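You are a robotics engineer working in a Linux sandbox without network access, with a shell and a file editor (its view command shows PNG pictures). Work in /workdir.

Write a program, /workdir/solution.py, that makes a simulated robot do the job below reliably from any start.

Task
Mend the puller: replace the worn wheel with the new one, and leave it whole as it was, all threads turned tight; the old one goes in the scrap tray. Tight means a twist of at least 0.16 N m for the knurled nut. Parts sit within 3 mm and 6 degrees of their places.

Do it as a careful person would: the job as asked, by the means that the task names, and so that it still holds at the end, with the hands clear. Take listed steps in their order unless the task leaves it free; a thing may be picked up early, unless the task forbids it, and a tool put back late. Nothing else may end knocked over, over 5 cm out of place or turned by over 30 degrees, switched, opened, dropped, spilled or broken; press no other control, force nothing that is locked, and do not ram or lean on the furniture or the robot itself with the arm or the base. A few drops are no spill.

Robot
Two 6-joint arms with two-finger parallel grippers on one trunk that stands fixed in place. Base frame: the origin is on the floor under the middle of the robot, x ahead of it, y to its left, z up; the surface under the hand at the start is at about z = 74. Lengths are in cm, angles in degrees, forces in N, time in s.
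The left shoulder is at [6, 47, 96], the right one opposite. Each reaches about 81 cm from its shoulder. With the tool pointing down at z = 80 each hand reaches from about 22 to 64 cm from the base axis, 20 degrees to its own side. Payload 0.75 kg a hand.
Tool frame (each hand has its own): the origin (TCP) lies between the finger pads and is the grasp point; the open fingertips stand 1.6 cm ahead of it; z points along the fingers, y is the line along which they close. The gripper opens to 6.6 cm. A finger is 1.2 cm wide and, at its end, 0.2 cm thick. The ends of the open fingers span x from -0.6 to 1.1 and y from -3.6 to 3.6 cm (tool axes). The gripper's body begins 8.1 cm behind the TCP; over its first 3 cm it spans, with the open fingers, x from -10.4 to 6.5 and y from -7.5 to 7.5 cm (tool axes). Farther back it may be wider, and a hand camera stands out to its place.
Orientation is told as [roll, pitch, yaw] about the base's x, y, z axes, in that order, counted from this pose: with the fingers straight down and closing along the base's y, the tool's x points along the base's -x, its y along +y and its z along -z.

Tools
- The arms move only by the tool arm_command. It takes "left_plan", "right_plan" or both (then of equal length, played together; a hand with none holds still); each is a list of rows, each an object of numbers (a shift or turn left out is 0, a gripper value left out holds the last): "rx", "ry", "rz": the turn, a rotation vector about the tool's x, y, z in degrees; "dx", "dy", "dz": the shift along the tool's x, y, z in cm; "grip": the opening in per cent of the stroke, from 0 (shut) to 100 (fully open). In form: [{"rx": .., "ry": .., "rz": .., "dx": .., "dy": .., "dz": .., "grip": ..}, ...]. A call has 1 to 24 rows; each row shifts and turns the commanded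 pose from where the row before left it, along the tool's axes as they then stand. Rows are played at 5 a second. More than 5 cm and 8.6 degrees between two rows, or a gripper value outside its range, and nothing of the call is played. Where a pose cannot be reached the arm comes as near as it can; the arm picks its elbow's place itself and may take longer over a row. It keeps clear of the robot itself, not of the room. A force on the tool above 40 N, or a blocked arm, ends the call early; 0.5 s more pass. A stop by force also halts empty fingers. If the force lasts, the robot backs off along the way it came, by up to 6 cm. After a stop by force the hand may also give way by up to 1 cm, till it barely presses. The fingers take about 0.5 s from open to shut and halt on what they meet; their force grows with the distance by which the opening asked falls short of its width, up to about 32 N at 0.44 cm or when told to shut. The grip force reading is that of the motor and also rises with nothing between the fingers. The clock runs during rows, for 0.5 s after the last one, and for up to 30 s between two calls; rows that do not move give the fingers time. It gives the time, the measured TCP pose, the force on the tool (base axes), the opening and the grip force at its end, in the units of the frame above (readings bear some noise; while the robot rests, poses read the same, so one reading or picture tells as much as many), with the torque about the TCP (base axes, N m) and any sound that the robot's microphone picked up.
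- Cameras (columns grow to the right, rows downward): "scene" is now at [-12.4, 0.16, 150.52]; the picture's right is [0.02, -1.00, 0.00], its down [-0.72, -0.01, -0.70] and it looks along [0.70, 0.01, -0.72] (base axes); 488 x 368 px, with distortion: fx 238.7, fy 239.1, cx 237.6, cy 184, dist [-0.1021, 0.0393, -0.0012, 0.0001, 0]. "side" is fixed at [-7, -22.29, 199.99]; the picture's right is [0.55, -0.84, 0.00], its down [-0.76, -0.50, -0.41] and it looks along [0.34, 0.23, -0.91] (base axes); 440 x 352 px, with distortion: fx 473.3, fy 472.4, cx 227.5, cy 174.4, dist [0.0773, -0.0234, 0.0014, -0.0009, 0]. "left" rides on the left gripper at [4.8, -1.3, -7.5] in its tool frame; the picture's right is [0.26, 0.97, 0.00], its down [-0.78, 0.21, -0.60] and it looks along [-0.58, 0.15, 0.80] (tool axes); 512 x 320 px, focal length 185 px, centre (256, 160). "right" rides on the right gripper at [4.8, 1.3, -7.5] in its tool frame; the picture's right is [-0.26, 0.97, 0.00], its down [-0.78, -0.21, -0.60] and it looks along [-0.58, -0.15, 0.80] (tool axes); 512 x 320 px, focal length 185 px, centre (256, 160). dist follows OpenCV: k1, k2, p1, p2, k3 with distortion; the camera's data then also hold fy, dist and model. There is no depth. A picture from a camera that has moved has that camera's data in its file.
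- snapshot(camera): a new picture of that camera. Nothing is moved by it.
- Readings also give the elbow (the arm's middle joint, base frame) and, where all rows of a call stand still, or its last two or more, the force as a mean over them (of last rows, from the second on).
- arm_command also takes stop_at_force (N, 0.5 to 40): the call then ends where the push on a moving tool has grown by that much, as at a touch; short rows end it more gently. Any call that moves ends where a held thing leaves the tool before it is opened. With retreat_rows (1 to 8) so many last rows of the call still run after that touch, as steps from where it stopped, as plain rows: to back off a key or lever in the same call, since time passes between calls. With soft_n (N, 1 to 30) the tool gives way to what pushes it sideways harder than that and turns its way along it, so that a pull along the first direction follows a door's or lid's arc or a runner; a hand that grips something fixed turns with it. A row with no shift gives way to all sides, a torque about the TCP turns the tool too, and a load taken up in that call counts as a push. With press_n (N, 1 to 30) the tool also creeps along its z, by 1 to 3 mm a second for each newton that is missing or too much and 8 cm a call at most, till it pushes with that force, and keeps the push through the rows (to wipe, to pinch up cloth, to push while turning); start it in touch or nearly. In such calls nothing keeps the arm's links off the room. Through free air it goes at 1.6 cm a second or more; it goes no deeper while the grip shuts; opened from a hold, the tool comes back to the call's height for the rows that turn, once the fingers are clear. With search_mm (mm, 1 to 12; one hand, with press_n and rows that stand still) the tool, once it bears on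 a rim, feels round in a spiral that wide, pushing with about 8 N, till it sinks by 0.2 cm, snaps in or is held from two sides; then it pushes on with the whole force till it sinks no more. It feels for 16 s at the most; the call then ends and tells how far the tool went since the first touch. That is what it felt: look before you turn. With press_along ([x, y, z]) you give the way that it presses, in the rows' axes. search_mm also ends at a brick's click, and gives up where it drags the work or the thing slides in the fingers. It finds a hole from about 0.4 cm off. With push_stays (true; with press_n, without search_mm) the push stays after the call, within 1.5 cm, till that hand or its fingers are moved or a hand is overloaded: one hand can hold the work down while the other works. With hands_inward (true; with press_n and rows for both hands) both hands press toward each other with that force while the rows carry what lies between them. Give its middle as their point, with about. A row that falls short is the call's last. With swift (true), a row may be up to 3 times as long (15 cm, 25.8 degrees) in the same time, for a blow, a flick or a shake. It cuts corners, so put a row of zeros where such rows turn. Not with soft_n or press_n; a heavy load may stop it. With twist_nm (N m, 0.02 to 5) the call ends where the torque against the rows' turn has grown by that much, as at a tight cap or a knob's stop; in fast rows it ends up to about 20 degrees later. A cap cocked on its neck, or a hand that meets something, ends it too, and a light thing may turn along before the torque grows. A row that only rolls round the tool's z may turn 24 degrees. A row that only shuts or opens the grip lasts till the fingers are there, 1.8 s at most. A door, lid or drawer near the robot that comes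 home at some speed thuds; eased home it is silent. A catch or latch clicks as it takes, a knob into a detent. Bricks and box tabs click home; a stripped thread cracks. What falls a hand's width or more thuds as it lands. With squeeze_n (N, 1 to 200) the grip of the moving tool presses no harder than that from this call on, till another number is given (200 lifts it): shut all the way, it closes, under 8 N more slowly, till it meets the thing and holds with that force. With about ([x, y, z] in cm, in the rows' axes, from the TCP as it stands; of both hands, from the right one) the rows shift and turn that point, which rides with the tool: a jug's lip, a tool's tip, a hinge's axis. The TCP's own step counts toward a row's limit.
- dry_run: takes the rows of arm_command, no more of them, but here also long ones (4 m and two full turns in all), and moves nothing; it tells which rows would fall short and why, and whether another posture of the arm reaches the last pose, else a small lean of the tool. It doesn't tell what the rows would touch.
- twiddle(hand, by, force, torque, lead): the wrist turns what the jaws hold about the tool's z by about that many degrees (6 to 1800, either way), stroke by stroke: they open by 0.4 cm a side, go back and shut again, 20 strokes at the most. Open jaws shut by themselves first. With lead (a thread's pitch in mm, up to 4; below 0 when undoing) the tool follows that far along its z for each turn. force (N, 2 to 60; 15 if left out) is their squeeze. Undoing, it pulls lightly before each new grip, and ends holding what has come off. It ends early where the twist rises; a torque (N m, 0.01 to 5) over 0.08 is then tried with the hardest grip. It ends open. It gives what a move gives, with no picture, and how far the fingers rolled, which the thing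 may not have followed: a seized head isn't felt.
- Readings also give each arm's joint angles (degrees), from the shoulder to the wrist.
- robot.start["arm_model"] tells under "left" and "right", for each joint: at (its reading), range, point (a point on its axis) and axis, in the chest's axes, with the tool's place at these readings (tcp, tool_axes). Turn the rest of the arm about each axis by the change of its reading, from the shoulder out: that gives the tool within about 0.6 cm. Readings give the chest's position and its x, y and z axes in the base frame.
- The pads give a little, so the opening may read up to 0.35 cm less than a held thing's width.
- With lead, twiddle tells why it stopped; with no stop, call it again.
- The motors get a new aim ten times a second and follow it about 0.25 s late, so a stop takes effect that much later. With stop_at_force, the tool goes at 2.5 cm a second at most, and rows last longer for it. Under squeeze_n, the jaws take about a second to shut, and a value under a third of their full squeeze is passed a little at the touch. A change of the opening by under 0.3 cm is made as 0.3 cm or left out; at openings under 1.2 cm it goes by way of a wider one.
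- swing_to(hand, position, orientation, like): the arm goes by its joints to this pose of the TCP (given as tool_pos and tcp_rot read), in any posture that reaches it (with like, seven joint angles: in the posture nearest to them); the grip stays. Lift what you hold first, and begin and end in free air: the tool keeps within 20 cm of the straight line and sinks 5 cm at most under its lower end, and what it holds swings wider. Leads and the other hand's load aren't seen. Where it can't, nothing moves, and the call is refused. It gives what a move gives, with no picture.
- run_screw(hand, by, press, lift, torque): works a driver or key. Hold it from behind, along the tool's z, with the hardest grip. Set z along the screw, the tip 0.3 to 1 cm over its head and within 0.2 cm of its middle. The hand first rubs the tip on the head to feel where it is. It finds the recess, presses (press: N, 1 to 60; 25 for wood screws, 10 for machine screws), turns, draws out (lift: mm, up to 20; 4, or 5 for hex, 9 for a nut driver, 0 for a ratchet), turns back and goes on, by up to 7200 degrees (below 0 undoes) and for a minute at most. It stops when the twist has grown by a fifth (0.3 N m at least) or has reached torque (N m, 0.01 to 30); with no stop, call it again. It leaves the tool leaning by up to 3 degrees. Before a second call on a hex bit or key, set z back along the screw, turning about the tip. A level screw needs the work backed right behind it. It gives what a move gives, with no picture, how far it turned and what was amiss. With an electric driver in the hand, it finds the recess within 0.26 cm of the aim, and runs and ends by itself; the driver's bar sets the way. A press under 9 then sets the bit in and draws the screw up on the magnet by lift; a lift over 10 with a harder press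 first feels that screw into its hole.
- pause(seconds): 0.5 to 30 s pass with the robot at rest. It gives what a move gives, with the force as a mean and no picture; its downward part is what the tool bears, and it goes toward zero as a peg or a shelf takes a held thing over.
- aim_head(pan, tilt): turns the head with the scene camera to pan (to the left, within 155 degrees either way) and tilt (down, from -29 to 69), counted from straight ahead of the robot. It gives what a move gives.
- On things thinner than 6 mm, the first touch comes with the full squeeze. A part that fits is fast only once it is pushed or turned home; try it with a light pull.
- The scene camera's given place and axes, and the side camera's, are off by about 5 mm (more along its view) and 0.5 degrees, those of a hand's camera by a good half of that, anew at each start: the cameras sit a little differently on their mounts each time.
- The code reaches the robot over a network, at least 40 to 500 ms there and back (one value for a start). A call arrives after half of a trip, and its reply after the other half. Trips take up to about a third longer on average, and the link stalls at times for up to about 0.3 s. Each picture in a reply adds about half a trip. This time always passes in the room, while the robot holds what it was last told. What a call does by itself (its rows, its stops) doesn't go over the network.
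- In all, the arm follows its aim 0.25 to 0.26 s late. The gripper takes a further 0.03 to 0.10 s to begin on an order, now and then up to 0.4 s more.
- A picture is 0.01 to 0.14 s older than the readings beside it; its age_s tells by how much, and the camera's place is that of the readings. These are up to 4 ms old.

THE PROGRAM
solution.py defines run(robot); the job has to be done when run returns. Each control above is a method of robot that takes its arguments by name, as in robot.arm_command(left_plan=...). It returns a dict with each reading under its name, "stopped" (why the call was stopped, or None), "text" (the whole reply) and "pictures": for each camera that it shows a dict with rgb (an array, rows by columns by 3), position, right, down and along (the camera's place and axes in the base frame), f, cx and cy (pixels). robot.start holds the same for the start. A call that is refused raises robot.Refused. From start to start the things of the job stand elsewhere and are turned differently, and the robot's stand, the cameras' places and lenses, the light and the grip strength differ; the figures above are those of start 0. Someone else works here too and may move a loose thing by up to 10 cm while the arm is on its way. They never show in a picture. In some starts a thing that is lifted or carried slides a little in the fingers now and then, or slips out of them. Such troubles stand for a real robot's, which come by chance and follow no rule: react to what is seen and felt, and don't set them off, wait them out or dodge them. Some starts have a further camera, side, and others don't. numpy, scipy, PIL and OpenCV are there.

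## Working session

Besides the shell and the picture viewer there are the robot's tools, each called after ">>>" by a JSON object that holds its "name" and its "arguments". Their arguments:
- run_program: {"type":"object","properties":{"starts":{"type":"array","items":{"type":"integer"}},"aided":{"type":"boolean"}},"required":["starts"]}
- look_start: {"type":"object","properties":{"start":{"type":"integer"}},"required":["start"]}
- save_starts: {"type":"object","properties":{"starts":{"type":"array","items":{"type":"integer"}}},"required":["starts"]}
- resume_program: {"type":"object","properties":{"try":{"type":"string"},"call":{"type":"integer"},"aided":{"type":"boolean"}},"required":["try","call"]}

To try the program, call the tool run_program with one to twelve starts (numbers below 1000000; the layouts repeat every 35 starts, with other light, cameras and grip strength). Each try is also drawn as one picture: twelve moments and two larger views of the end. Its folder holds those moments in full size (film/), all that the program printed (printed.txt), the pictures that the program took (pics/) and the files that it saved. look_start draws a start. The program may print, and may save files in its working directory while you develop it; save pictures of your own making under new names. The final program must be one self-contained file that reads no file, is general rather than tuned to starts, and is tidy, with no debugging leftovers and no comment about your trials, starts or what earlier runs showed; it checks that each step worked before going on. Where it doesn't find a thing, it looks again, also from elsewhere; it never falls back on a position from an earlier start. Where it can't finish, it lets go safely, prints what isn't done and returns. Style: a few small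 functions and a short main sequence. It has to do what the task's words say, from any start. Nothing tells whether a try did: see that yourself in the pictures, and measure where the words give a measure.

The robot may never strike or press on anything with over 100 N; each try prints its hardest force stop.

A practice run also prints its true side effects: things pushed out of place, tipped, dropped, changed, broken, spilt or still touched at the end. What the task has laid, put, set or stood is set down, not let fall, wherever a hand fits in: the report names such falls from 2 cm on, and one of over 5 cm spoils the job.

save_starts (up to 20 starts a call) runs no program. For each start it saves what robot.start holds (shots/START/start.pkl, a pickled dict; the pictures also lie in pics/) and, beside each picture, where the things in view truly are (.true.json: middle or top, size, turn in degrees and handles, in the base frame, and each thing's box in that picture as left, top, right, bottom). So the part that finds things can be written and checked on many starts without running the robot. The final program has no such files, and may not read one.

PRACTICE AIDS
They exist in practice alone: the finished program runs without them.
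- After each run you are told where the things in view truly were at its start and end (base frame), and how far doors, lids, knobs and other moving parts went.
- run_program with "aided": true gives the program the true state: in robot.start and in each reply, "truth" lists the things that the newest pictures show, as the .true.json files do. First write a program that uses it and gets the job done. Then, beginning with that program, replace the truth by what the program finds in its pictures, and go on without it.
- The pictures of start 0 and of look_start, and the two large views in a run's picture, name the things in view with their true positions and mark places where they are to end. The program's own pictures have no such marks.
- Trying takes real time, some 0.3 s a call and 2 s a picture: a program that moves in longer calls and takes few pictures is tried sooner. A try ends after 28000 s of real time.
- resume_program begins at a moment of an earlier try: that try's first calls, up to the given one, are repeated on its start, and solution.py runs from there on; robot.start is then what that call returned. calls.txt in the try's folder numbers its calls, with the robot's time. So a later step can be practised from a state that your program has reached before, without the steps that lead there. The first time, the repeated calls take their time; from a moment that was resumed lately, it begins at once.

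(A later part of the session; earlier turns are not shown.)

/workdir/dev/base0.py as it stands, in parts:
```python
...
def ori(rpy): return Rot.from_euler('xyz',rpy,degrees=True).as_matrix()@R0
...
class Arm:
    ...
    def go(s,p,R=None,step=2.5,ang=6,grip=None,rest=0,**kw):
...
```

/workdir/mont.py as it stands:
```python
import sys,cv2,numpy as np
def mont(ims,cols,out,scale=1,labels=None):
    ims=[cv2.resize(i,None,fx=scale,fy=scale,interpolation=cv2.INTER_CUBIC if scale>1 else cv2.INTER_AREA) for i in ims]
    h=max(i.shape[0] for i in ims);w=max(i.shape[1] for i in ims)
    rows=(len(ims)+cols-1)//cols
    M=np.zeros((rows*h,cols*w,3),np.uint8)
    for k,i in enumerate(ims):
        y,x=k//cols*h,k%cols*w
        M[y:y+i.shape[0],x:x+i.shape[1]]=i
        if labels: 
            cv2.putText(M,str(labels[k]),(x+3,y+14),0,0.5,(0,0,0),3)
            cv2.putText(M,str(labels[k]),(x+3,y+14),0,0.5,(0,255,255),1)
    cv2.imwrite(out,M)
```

View /workdir/v/a.png

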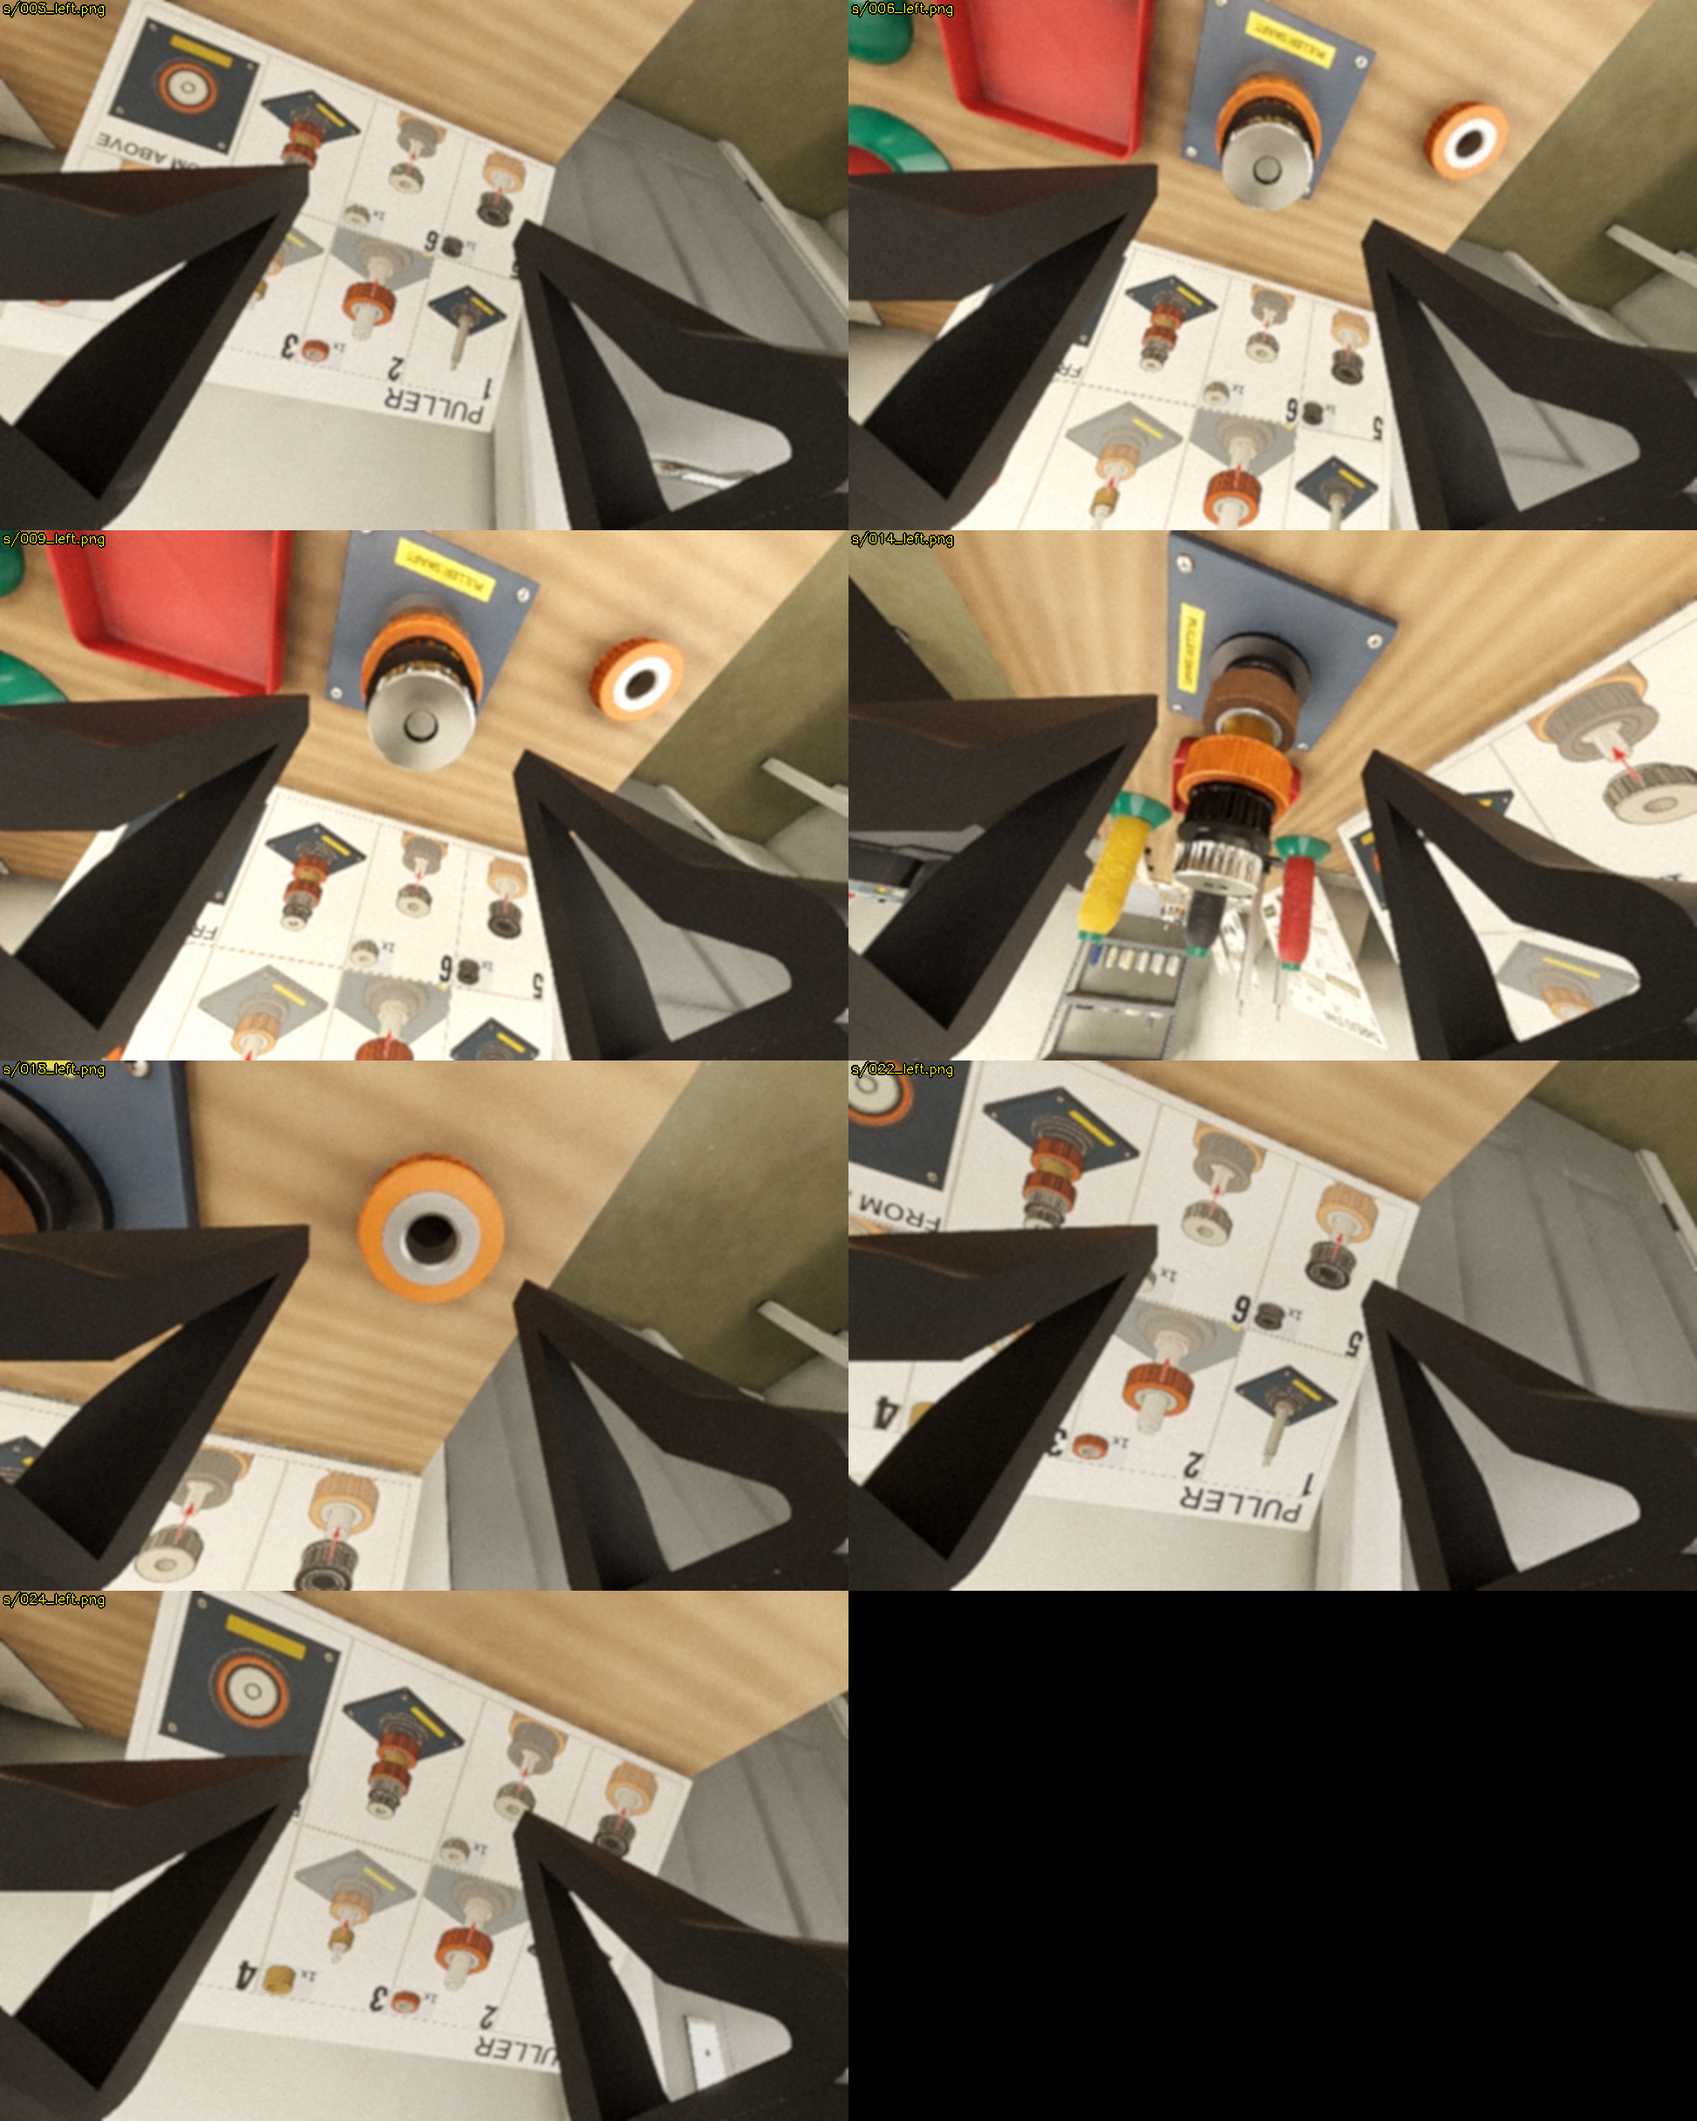

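View /workdir/runs/003_start0/film.png

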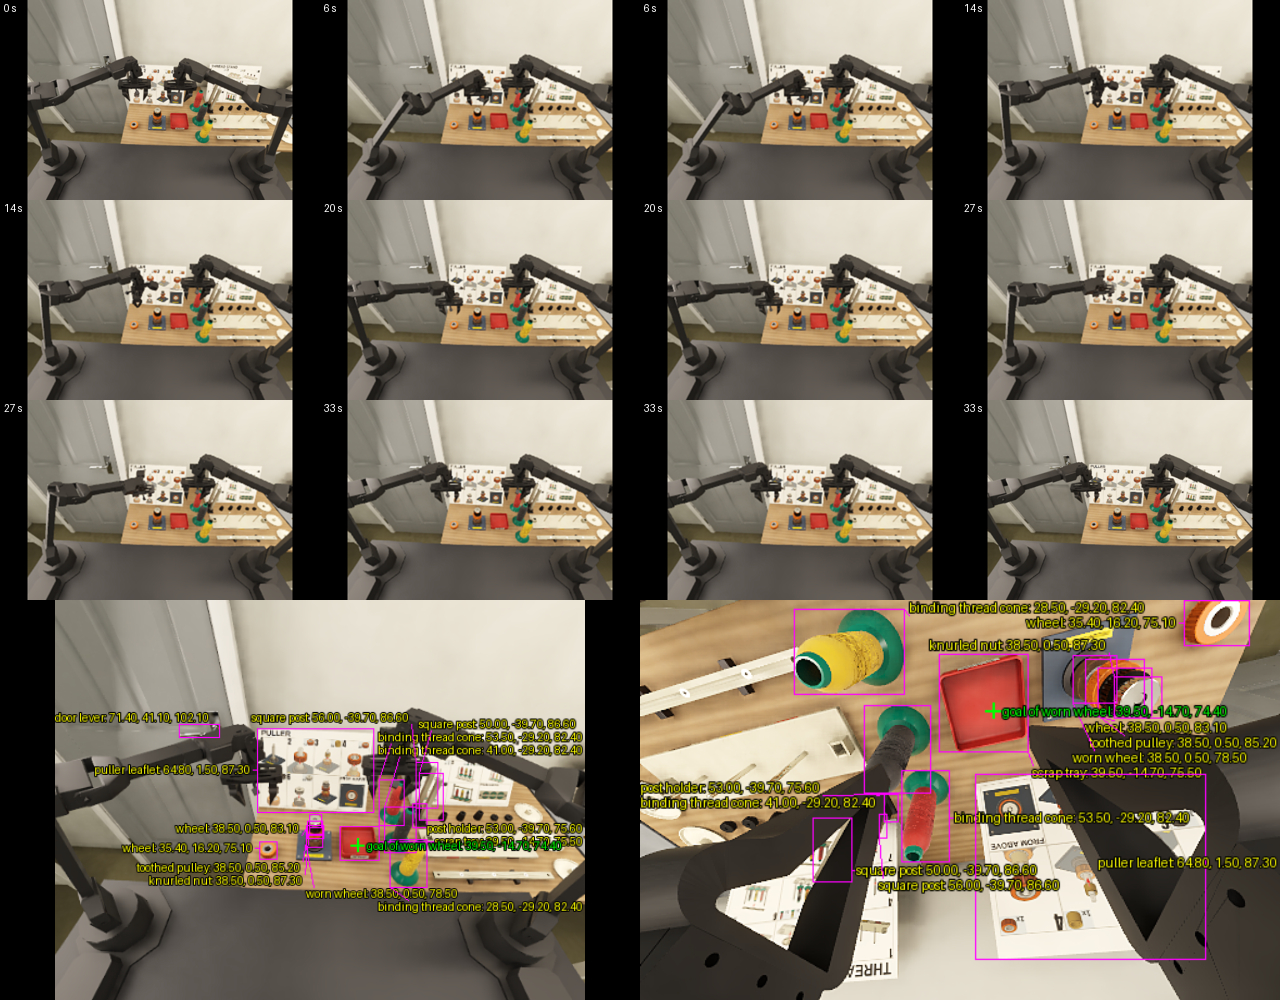

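```bash
cd /workdir; cat > dev/cam.py <<'E'
import numpy as np, cv2, json, pickle
from scipy.spatial.transform import Rotation as Rot
def loadpic(f):
    d=json.load(open(f.replace('.png','.json'))); d['rgb']=cv2.imread(f)[:,:,::-1].copy(); return d
def camR(c): return np.array([c['right'],c['down'],c['along']],float).T
def proj(c,P,R=None,t=None):
    R=camR(c) if R is None else R; t=np.array(c['position']) if t is None else t
    q=(np.atleast_2d(P)-t)@R
    x,y=q[:,0]/q[:,2],q[:,1]/q[:,2]
    if 'dist' in c:
        k1,k2,p1,p2,k3=c['dist']; r2=x*x+y*y; k=1+k1*r2+k2*r2**2+k3*r2**3
        x,y=x*k+2*p1*x*y+p2*(r2+2*x*x), y*k+p1*(r2+2*y*y)+2*p2*x*y
    return np.c_[c['cx']+c['f']*x,c['cy']+c.get('fy',c['f'])*y]
E
python3 -c "
import sys;sys.path.insert(0,'dev')
from cam import *
from base0 import ori
import itertools
for i in [0,1,2]:
  s=pickle.load(open(f'shots/{i}/start.pkl','rb'))
  for n in ['left','scene']:
    c=s['pictures'][n]
    for t in json.load(open(f'shots/{i}/pics/000_{n}.true.json'))['things']:
        if 'box' in t and t['name'] in('wheel','knurled nut','scrap tray'):
            Rz=Rot.from_euler('z',t['yaw'],degrees=True).as_matrix()
            P=np.array([t['centre']+Rz@(np.array(k)*t['size']/2) for k in itertools.product([-1,1],repeat=3)])
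            u=proj(c,P); print(i,n,t['name'],t['box'],np.r_[u.min(0),u.max(0)].round(1))
for i in range(35):
  s=pickle.load(open(f'shots/{i}/start.pkl','rb'))
  o=[]
  for n in ['left','right']:
    c=s['pictures'][n]; R=ori(s[n+'_tcp_rot']); p=np.array(s[n+'_tool_pos'])
    o+=[(R.T@(c['position']-p)).round(2),(R.T@c['along']).round(3),c['f'],c['rgb'].shape[:2], 'dist' in c]
  print(i,*o, s['pictures']['scene']['f'],s['pictures']['scene']['rgb'].shape[:2],s['pictures']['scene']['position'])
"
```

```text
0 left wheel [258, 61, 290, 97] [255.6  55.5 298.4 101.4]
0 left wheel [140, 52, 188, 99] [144.4  58.1 193.8 112. ]
0 left knurled nut [129, 67, 169, 100] [136.6  73.5 177.3 116. ]
0 left scrap tray [19, 0, 128, 89] [ 23.4  -3.2 138.7 103. ]
0 scene wheel [188, 222, 204, 238] [186.6 223.5 206.2 241.8]
0 scene wheel [231, 207, 247, 219] [231.  205.2 247.5 222. ]
0 scene knurled nut [234, 197, 245, 209] [233.6 199.7 245.1 212.3]
0 scene scrap tray [262, 208, 298, 239] [262.5 208.9 298.3 240. ]
1 left wheel [234, 95, 258, 121] [224.6  80.9 257.9 116.1]
1 left scrap tray [84, 57, 151, 107] [ 66.3  50.8 146.2 123.6]
1 scene wheel [207, 225, 220, 239] [204.7 221.9 222.9 240. ]
1 scene wheel [238, 212, 253, 223] [238.  206.7 253.5 222.4]
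1 scene knurled nut [241, 204, 251, 213] [240.6 201.7 251.6 213.4]
1 scene scrap tray [266, 215, 297, 245] [266.1 213.2 296.8 243.3]
2 left wheel [247, 44, 279, 81] [236.1  23.3 283.7  78.2]
2 left wheel [126, 69, 170, 111] [113.8  62.2 166.5 115.2]
2 left knurled nut [112, 83, 149, 114] [102.1  77.9 147.8 119.7]
2 left scrap tray [18, 1, 121, 102] [ -3.1   1.2 118.9 105.4]
2 scene wheel [149, 230, 168, 250] [147.2 230.  171.  251.2]
2 scene wheel [192, 191, 210, 207] [192.3 188.6 212.1 209.1]
2 scene knurled nut [193, 183, 207, 196] [193.7 182.9 207.8 198.2]
2 scene scrap tray [227, 185, 267, 220] [227.5 185.1 268.5 222.5]
0 [ 4.81 -1.31 -7.46] [-0.577  0.152  0.802] 184.8 (320, 512) False [ 4.84  1.17 -7.39] [-0.576 -0.153  0.803] 184.8 (320, 512) False 238.7 (368, 488) [-12.4    0.16 150.52]
1 [ 4.79 -1.27 -7.46] [-0.577  0.154  0.802] 184.8 (320, 512) False [ 4.76  1.17 -7.39] [-0.579 -0.153  0.801] 184.8 (320, 512) False 217.1 (368, 488) [-12.21   1.17 151.01]
2 [ 4.78 -1.32 -7.45] [-0.576  0.153  0.803] 184.8 (320, 512) False [ 4.86  1.23 -7.42] [-0.577 -0.152  0.803] 184.8 (320, 512) False 260.9 (368, 488) [-12.89  -1.47 149.96]
3 [ 4.84 -1.3  -7.42] [-0.577  0.151  0.803] 184.8 (320, 512) False [ 4.9   1.34 -7.41] [-0.577 -0.154  0.802] 184.8 (320, 512) False 219.7 (368, 488) [-13.44  -2.4  149.56]
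4 [ 4.83 -1.3  -7.44] [-0.578  0.152  0.802] 184.8 (320, 512) False [ 4.94  1.24 -7.4 ] [-0.577 -0.154  0.802] 184.8 (320, 512) False 258.3 (368, 488) [-14.38  -2.92 148.77]
5 [ 4.82 -1.31 -7.44] [-0.576  0.152  0.803] 184.8 (320, 512) False [ 4.93  1.25 -7.42] [-0.577 -0.153  0.803] 184.8 (320, 512) False 202.8 (368, 488) [-14.13   1.57 148.56]
6 [ 4.84 -1.29 -7.45] [-0.576  0.153  0.803] 184.8 (320, 512) False [ 4.9   1.33 -7.41] [-0.577 -0.153  0.803] 184.8 (320, 512) False 205.9 (368, 488) [-12.45   1.2  150.59]
7 [ 4.83 -1.25 -7.47] [-0.577  0.153  0.802] 184.8 (320, 512) False [ 4.81  1.17 -7.4 ] [-0.578 -0.152  0.802] 184.8 (320, 512) False 205.2 (368, 488) [-13.16   2.75 150.08]
8 [ 4.82 -1.33 -7.44] [-0.577  0.152  0.803] 184.8 (320, 512) False [ 4.95  1.29 -7.42] [-0.577 -0.155  0.802] 184.8 (320, 512) False 242.3 (368, 488) [-13.11  -1.52 149.68]
9 [ 4.85 -1.28 -7.45] [-0.578  0.152  0.802] 184.8 (320, 512) False [ 4.88  1.38 -7.36] [-0.577 -0.153  0.803] 184.8 (320, 512) False 246.9 (368, 488) [-13.82  -0.62 148.71]
10 [ 4.85 -1.27 -7.45] [-0.578  0.151  0.802] 184.8 (320, 512) False [ 4.78  1.37 -7.41] [-0.577 -0.155  0.802] 184.8 (320, 512) False 270.7 (368, 488) [-13.92   3.46 149.51]
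11 [ 4.82 -1.26 -7.43] [-0.577  0.152  0.803] 184.8 (320, 512) False [ 4.73  1.22 -7.41] [-0.577 -0.153  0.803] 184.8 (320, 512) False 224.2 (368, 488) [-12.4    1.96 150.93]
12 [ 4.82 -1.27 -7.44] [-0.575  0.153  0.804] 184.8 (320, 512) False [ 4.75  1.34 -7.41] [-0.576 -0.154  0.803] 184.8 (320, 512) False 243.2 (368, 488) [-12.72   1.15 150.14]
13 [ 4.81 -1.29 -7.44] [-0.576  0.153  0.803] 184.8 (320, 512) False [ 4.91  1.22 -7.41] [-0.575 -0.152  0.804] 184.8 (320, 512) False 272.5 (368, 488) [-13.61  -1.36 149.04]
14 [ 4.84 -1.28 -7.43] [-0.577  0.153  0.802] 184.8 (320, 512) False [ 4.77  1.37 -7.41] [-0.577 -0.152  0.802] 184.8 (320, 512) False 269.2 (368, 488) [-13.3   -0.84 149.32]
15 [ 4.83 -1.28 -7.46] [-0.577  0.152  0.803] 184.8 (320, 512) False [ 4.9   1.19 -7.38] [-0.576 -0.152  0.803] 184.8 (320, 512) False 233.0 (368, 488) [-1.3110e+01 -2.0000e-02  1.4949e+02]
16 [ 4.85 -1.23 -7.45] [-0.579  0.153  0.801] 184.8 (320, 512) False [ 4.75  1.35 -7.41] [-0.578 -0.152  0.802] 184.8 (320, 512) False 207.7 (368, 488) [-15.09  -1.67 147.79]
17 [ 4.84 -1.24 -7.46] [-0.576  0.153  0.803] 184.8 (320, 512) False [ 4.72  1.27 -7.39] [-0.576 -0.153  0.803] 184.8 (320, 512) False 255.4 (368, 488) [-13.06   1.94 149.88]
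18 [ 4.79 -1.27 -7.46] [-0.577  0.153  0.802] 184.8 (320, 512) False [ 4.73  1.23 -7.42] [-0.578 -0.153  0.802] 184.8 (320, 512) False 200.3 (368, 488) [-14.43   1.38 148.24]
19 [ 4.86 -1.29 -7.45] [-0.578  0.153  0.801] 184.8 (320, 512) False [ 4.74  1.32 -7.43] [-0.577 -0.151  0.802] 184.8 (320, 512) False 236.5 (368, 488) [-12.43  -0.93 150.54]
20 [ 4.81 -1.29 -7.45] [-0.577  0.152  0.803] 184.8 (320, 512) False [ 4.85  1.23 -7.43] [-0.577 -0.153  0.802] 184.8 (320, 512) False 215.4 (368, 488) [-12.58   1.61 150.49]
21 [ 4.85 -1.29 -7.45] [-0.577  0.154  0.802] 184.8 (320, 512) False [ 4.86  1.34 -7.39] [-0.576 -0.151  0.803] 184.8 (320, 512) False 228.7 (368, 488) [-13.55   1.49 149.14]
22 [ 4.8  -1.25 -7.46] [-0.576  0.152  0.803] 184.8 (320, 512) False [ 4.75  1.21 -7.4 ] [-0.575 -0.153  0.803] 184.8 (320, 512) False 226.1 (368, 488) [-14.49   1.24 148.18]
23 [ 4.85 -1.29 -7.45] [-0.578  0.152  0.802] 184.8 (320, 512) False [ 4.89  1.33 -7.41] [-0.577 -0.155  0.802] 184.8 (320, 512) False 240.1 (368, 488) [-12.92  -0.41 149.75]
24 [ 4.82 -1.31 -7.45] [-0.576  0.154  0.803] 184.8 (320, 512) False [ 4.8   1.14 -7.4 ] [-0.576 -0.151  0.803] 184.8 (320, 512) False 218.2 (368, 488) [-14.79   2.06 148.11]
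25 [ 4.82 -1.3  -7.47] [-0.576  0.152  0.803] 184.8 (320, 512) False [ 4.9   1.24 -7.42] [-0.577 -0.153  0.802] 184.8 (320, 512) False 219.6 (368, 488) [-14.71   3.08 148.44]
26 [ 4.82 -1.29 -7.45] [-0.577  0.153  0.802] 184.8 (320, 512) False [ 4.88  1.12 -7.39] [-0.577 -0.152  0.802] 184.8 (320, 512) False 266.6 (368, 488) [-12.27  -0.37 150.74]
27 [ 4.83 -1.3  -7.43] [-0.577  0.153  0.803] 184.8 (320, 512) False [ 4.93  1.35 -7.41] [-0.578 -0.153  0.802] 184.8 (320, 512) False 212.6 (368, 488) [-1.3260e+01 -1.0000e-01  1.4931e+02]
28 [ 4.83 -1.26 -7.46] [-0.575  0.153  0.804] 184.8 (320, 512) False [ 4.78  1.36 -7.42] [-0.575 -0.152  0.804] 184.8 (320, 512) False 237.4 (368, 488) [-14.44  -0.85 148.17]
29 [ 4.81 -1.27 -7.45] [-0.577  0.154  0.802] 184.8 (320, 512) False [ 4.89  1.23 -7.4 ] [-0.578 -0.153  0.802] 184.8 (320, 512) False 219.2 (368, 488) [-13.25  -3.11 150.15]
30 [ 4.83 -1.27 -7.42] [-0.575  0.154  0.803] 184.8 (320, 512) False [ 4.78  1.28 -7.41] [-0.576 -0.152  0.803] 184.8 (320, 512) False 250.0 (368, 488) [-12.56   1.04 150.36]
31 [ 4.79 -1.23 -7.46] [-0.575  0.151  0.804] 184.8 (320, 512) False [ 4.82  1.16 -7.41] [-0.575 -0.154  0.803] 184.8 (320, 512) False 238.0 (368, 488) [-14.22   0.44 148.33]
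32 [ 4.82 -1.3  -7.44] [-0.578  0.153  0.802] 184.8 (320, 512) False [ 4.93  1.34 -7.39] [-0.576 -0.153  0.803] 184.8 (320, 512) False 199.6 (368, 488) [-1.3760e+01  1.0000e-02  1.4874e+02]
33 [ 4.8  -1.25 -7.44] [-0.577  0.153  0.802] 184.8 (320, 512) False [ 4.75  1.25 -7.43] [-0.577 -0.152  0.802] 184.8 (320, 512) False 232.5 (368, 488) [-12.98   1.25 149.78]
34 [ 4.86 -1.3  -7.46] [-0.577  0.151  0.803] 184.8 (320, 512) False [ 4.87  1.38 -7.41] [-0.576 -0.154  0.803] 184.8 (320, 512) False 245.2 (368, 488) [-12.43  -1.2  150.6 ]
```

```bash
cd /workdir; cat > dev/e2.py <<'E'
def run(robot):
    L=Arm(robot,'left');A=Arm(robot,'right')
    L.go([33,25,106])
    c=np.array([38.5,0.5,0])
    for off,o in [((0,0,100),(0,0,0)),((3,0,97),(0,15,0)),((0,0,92),(0,0,0)),((-5,0,92),(0,0,0)),((-9,0,88),(0,-10,0)),((-8,0,84),(0,-20,0)),((-8,0,94),(0,0,0))]:
        A.go(c+off,ori(o),rest=2); robot.snapshot(camera='right')
    A.go(c+(0,0,98),ori((0,0,60)),rest=2); robot.snapshot(camera='right')
    A.go(c+(0,-6,92),ori((0,0,90)),rest=2); robot.snapshot(camera='right')
    A.go(c+(0,-8,86),ori((0,-10,90)),rest=2); robot.snapshot(camera='right')
    A.go(c+(0,-3,96),ori((0,0,0)),rest=2)
    A.go(c+(-6,-8,90),ori((0,0,0)),rest=2); robot.snapshot(camera='right')
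    for g in (75,50,25,0):
        A.go(A.cp,grip=g,rest=4); robot.snapshot(camera='right')
    A.go(c+(-6,-8,100),grip=100)
E
cat dev/base0.py dev/e2.py > solution.py
```

```text
(no output)
```

>>> {"name": "run_program", "arguments": {"starts": [0], "aided": true}}

```text
start 0: the program ran to its end; ended at 44 s after 33 calls; force stops 0; side effects: none; picture: runs/004_start0/film.png
truly, at the start (base frame, cm): wheel middle [35.4, 16.2, 75.1], turned 81.0 degrees; wheel middle [38.5, 0.5, 83.1], turned -90.0 degrees; toothed pulley middle [38.5, 0.5, 85.2], turned -90.0 degrees; knurled nut middle [38.5, 0.5, 87.3], turned -90.0 degrees; worn wheel middle [38.5, 0.5, 78.5], turned -90.0 degrees; scrap tray top [39.5, -14.7, 74.4], turned -90.0 degrees; binding thread cone middle [28.5, -29.2, 82.4], turned -40.0 degrees; scrap tray middle [39.5, -14.7, 75.5], turned -90.0 degrees; binding thread cone middle [41.0, -29.2, 82.4], turned 10.0 degrees; binding thread cone middle [53.5, -29.2, 82.4], turned -90.0 degrees; square post middle [50.0, -39.7, 86.6], turned -90.0 degrees; puller leaflet middle [64.8, 1.5, 87.3], turned -92.0 degrees; square post middle [56.0, -39.7, 86.6], turned -90.0 degrees
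truly, at the end (base frame, cm): wheel middle [35.4, 16.2, 75.1], turned 81.0 degrees; spacer sleeve middle [38.5, 0.5, 80.8], turned -90.0 degrees; wheel middle [38.5, 0.5, 83.1], turned -90.0 degrees; toothed pulley middle [38.5, 0.5, 85.2], turned -90.0 degrees; knurled nut middle [38.5, 0.5, 87.3], turned -90.0 degrees; worn wheel middle [38.5, 0.5, 78.5], turned -90.0 degrees; scrap tray top [39.5, -14.7, 74.4], turned -90.0 degrees; binding thread cone middle [28.5, -29.2, 82.4], turned -40.0 degrees; scrap tray middle [39.5, -14.7, 75.5], turned -90.0 degrees; binding thread cone middle [41.0, -29.2, 82.4], turned 10.0 degrees; binding thread cone middle [53.5, -29.2, 82.4], turned -90.0 degrees; square post middle [50.0, -39.7, 86.6], turned -90.0 degrees; puller leaflet middle [64.8, 1.5, 87.3], turned -92.0 degrees; door lever middle [71.4, 41.1, 102.1], turned to -0.0 degrees (shut 0.0, open 40.0); square post middle [56.0, -39.7, 86.6], turned -90.0 degrees
truly, parts that move: door lever turns from 0 (shut) to 40 (open) degrees: -0 at the start, -0 to -0 on the way, -0 at the end
left cmd [ 33.  25. 106.] [ 0.8  0.6 -0.2] got [ 33.16  24.79 105.85] [ 0.6  0.9 -0.1] F [4.8, -3.5, 2.2] w 6.59 t 1.9 pics []
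right cmd [ 38.5   0.5 100. ] [0. 0. 0.] got [ 37.51  -1.73 100.93] [-0.2 -0.1  0.2] F [-2.9, -3.4, 0.3] w 6.59 t 3.7 pics []
right cmd [41.5  0.5 97. ] [ 0. 15.  0.] got [ 37.51  -1.66 100.56] [-0.3  0.1  0.2] F [2.0, 3.0, 1.2] w 6.59 t 5.1 pics []
right cmd [38.5  0.5 92. ] [0. 0. 0.] got [35.84 -1.71 94.03] [ -1.2 -14.    0.5] F [6.0, 10.7, 0.4] w 6.59 t 7.4 pics []
right cmd [33.5  0.5 92. ] [0. 0. 0.] got [30.97 -1.67 92.85] [ -1.2 -14.2   0.6] F [3.8, 10.4, 0.0] w 6.59 t 9.4 pics []
right cmd [29.5  0.5 88. ] [  0. -10.   0.] got [28.3  -1.7  88.56] [ -0.8 -24.5   0.3] F [2.0, 5.5, 0.1] w 6.59 t 11.7 pics []
right cmd [30.5  0.5 84. ] [  0. -20.   0.] got [30.5  -1.68 86.01] [  0.4 -34.9  -0.4] F [-0.3, 0.2, 1.9] w 6.59 t 13.7 pics []
right cmd [30.5  0.5 94. ] [0. 0. 0.] got [27.5  -1.88 93.94] [ -1.4 -14.6   0.6] F [0.5, -1.8, -2.1] w 6.59 t 16.1 pics []
right cmd [38.5  0.5 98. ] [ 0.  0. 60.] got [ 34.28  -1.94 100.97] [-13.   -7.3  60.9] F [-4.2, -8.7, -3.2] w 6.59 t 19.7 pics []
right cmd [38.5 -5.5 92. ] [ 0.  0. 90.] got [35.78 -7.72 94.27] [-14.2   1.1  90. ] F [5.0, 6.5, -1.0] w 6.59 t 22.3 pics []
right cmd [38.5 -7.5 86. ] [  0. -10.  90.] got [37.45 -9.85 88.6 ] [-14.5  -8.8  92.5] F [4.9, 6.3, -1.1] w 6.59 t 24.6 pics []
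right cmd [38.5 -2.5 96. ] [0. 0. 0.] got [34.93 -4.94 99.11] [ -0.2 -14.7   0. ] F [-3.1, -6.0, -1.8] w 6.59 t 29.4 pics []
right cmd [32.5 -7.5 90. ] [0. 0. 0.] got [30.61 -9.86 91.09] [ -0.9 -14.2   0. ] F [3.3, 6.3, -1.1] w 6.59 t 31.4 pics []
right cmd [32.5 -7.5 90. ] [0. 0. 0.] got [30.59 -9.87 91.11] [ -0.9 -14.2   0.2] F [2.5, 4.3, -1.0] w 5.0 t 33.8 pics []
right cmd [32.5 -7.5 90. ] [0. 0. 0.] got [30.58 -9.87 91.14] [ -0.9 -14.2   0. ] F [1.9, 2.9, -0.8] w 3.3 t 36.2 pics []
right cmd [32.5 -7.5 90. ] [0. 0. 0.] got [30.58 -9.89 91.18] [ -0.8 -14.3  -0.1] F [1.0, 3.4, -1.7] w 1.69 t 38.6 pics []
right cmd [32.5 -7.5 90. ] [0. 0. 0.] got [30.57 -9.89 91.21] [ -0.9 -14.3   0.2] F [2.3, 4.1, -1.3] w 0.0 t 41.4 pics []
right cmd [ 32.5  -7.5 100. ] [0. 0. 0.] got [ 28.12  -9.93 100.36] [ -1.1 -14.2   0.1] F [0.6, -0.4, -2.5] w 6.55 t 43.4 pics []
```

```bash
cd /workdir; ls runs/004_start0/pics | grep right.png | tr '\n' ' '; python3 -c "
from mont import *
import glob
fs=sorted(glob.glob('runs/004_start0/pics/*right.png'))[1:]
mont([cv2.imread(f) for f in fs],4,'v/a.png',0.95,[f[-13:-4] for f in fs])
"
```

```text
000_right.png 003_right.png 006_right.png 008_right.png 010_right.png 013_right.png 015_right.png 017_right.png 020_right.png 022_right.png 024_right.png 029_right.png 031_right.png 033_right.png 036_right.png 038_right.png 
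```

View /workdir/v/a.png

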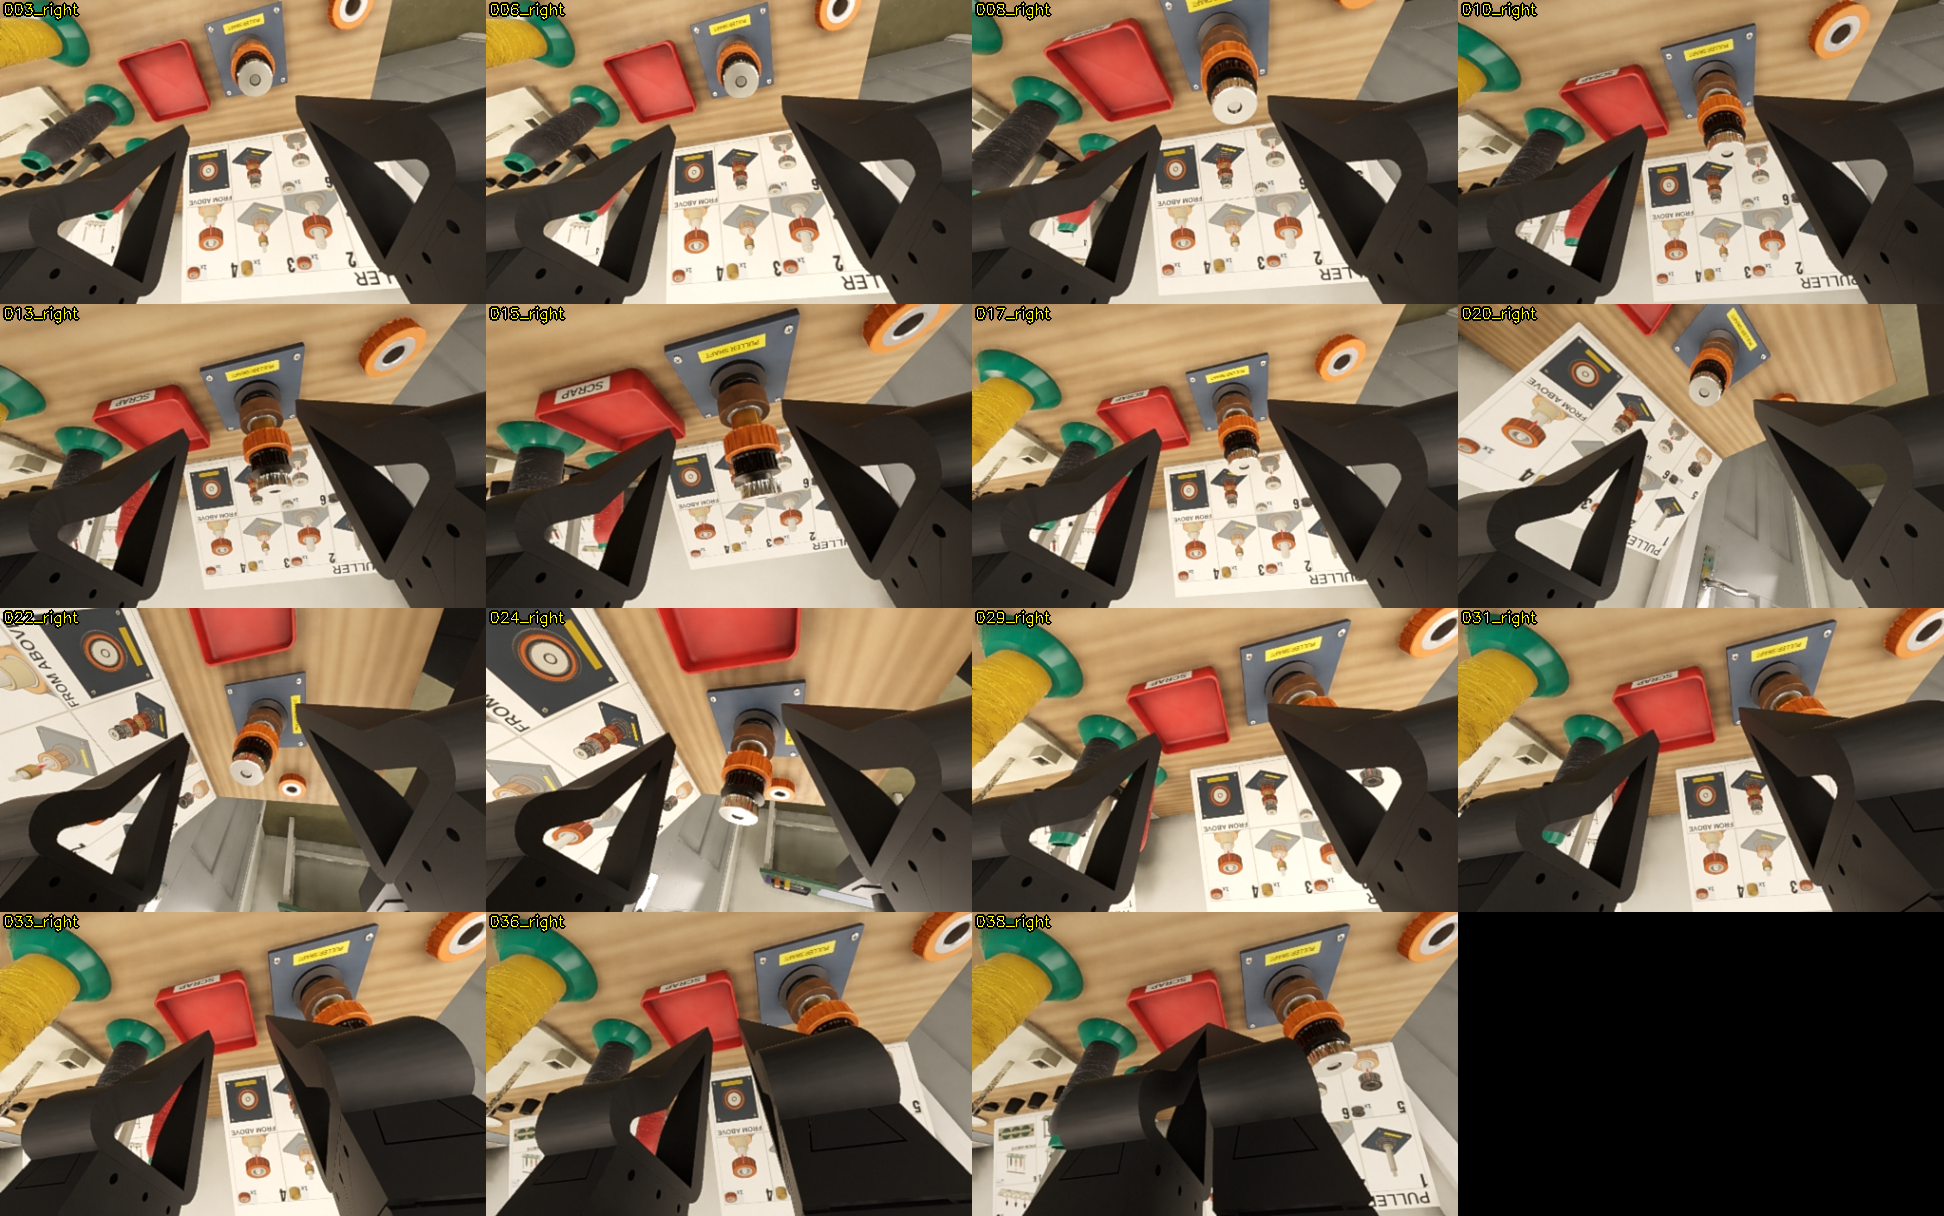

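```bash
cd /workdir; cat >> mont.py <<'E'
def crop(f,x0,y0,x1,y1,s,grid=10):
    im=cv2.imread(f) if isinstance(f,str) else f
    c=cv2.resize(im[y0:y1,x0:x1],None,fx=s,fy=s,interpolation=cv2.INTER_CUBIC)
    if grid:
        for x in range((x0+grid-1)//grid*grid,x1,grid):
            X=int((x-x0+.5)*s); cv2.line(c,(X,0),(X,6),(0,255,0),1)
            if x%(2*grid)==0: cv2.putText(c,str(x),(X-12,18),0,0.4,(0,255,0),1)
        for y in range((y0+grid-1)//grid*grid,y1,grid):
            Y=int((y-y0+.5)*s); cv2.line(c,(0,Y),(6,Y),(0,255,0),1)
            if y%(2*grid)==0: cv2.putText(c,str(y),(8,Y+4),0,0.4,(0,255,0),1)
    return c
E
python3 -c "
from mont import *
d='runs/004_start0/pics/'
mont([crop(d+'015_right.png',180,0,340,210,5),crop(d+'003_right.png',205,0,325,120,6)],2,'v/a.png')
"
```

```text
(no output)
```

View /workdir/v/a.png

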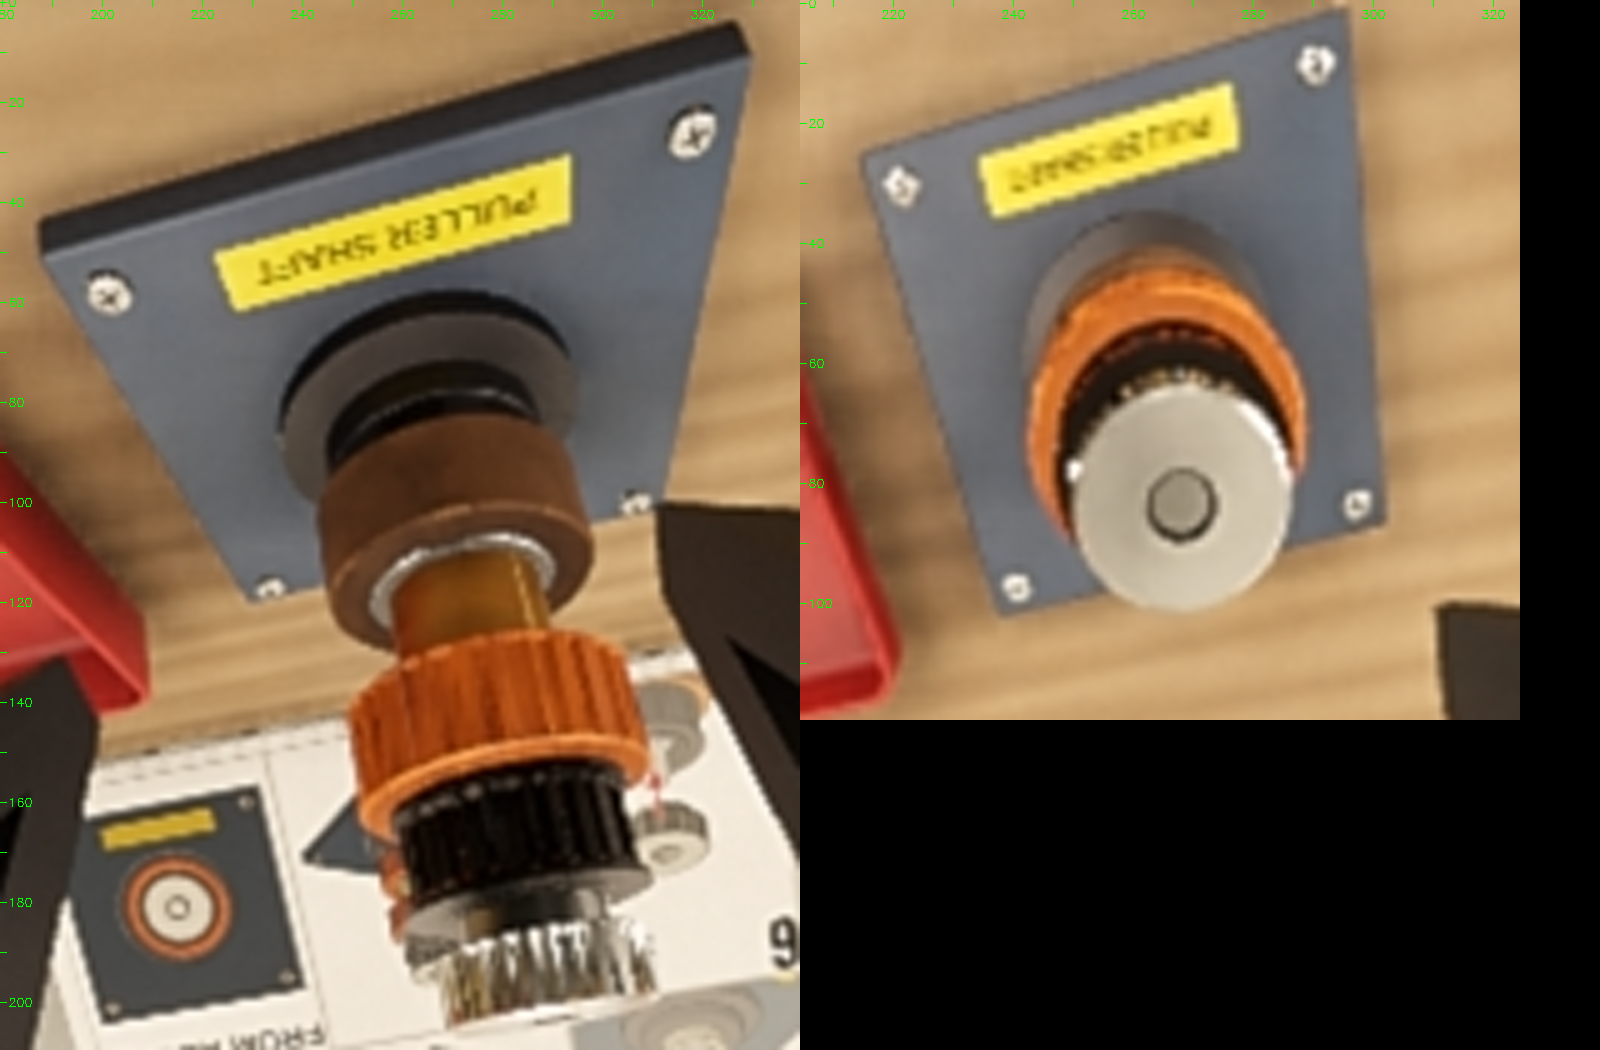

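```bash
cd /workdir; python3 -c "
from mont import *
d='runs/004_start0/pics/'
g=lambda f:(255*(cv2.imread(d+f)/255.)**0.5).astype(np.uint8)
mont([crop(g('029_right.png'),130,80,400,260,3.5),crop(g('033_right.png'),130,80,400,260,3.5),crop(g('036_right.png'),130,80,400,260,3.5),crop(g('038_right.png'),130,80,400,260,3.5)],2,'v/a.png')
"
```

```text
(no output)
```

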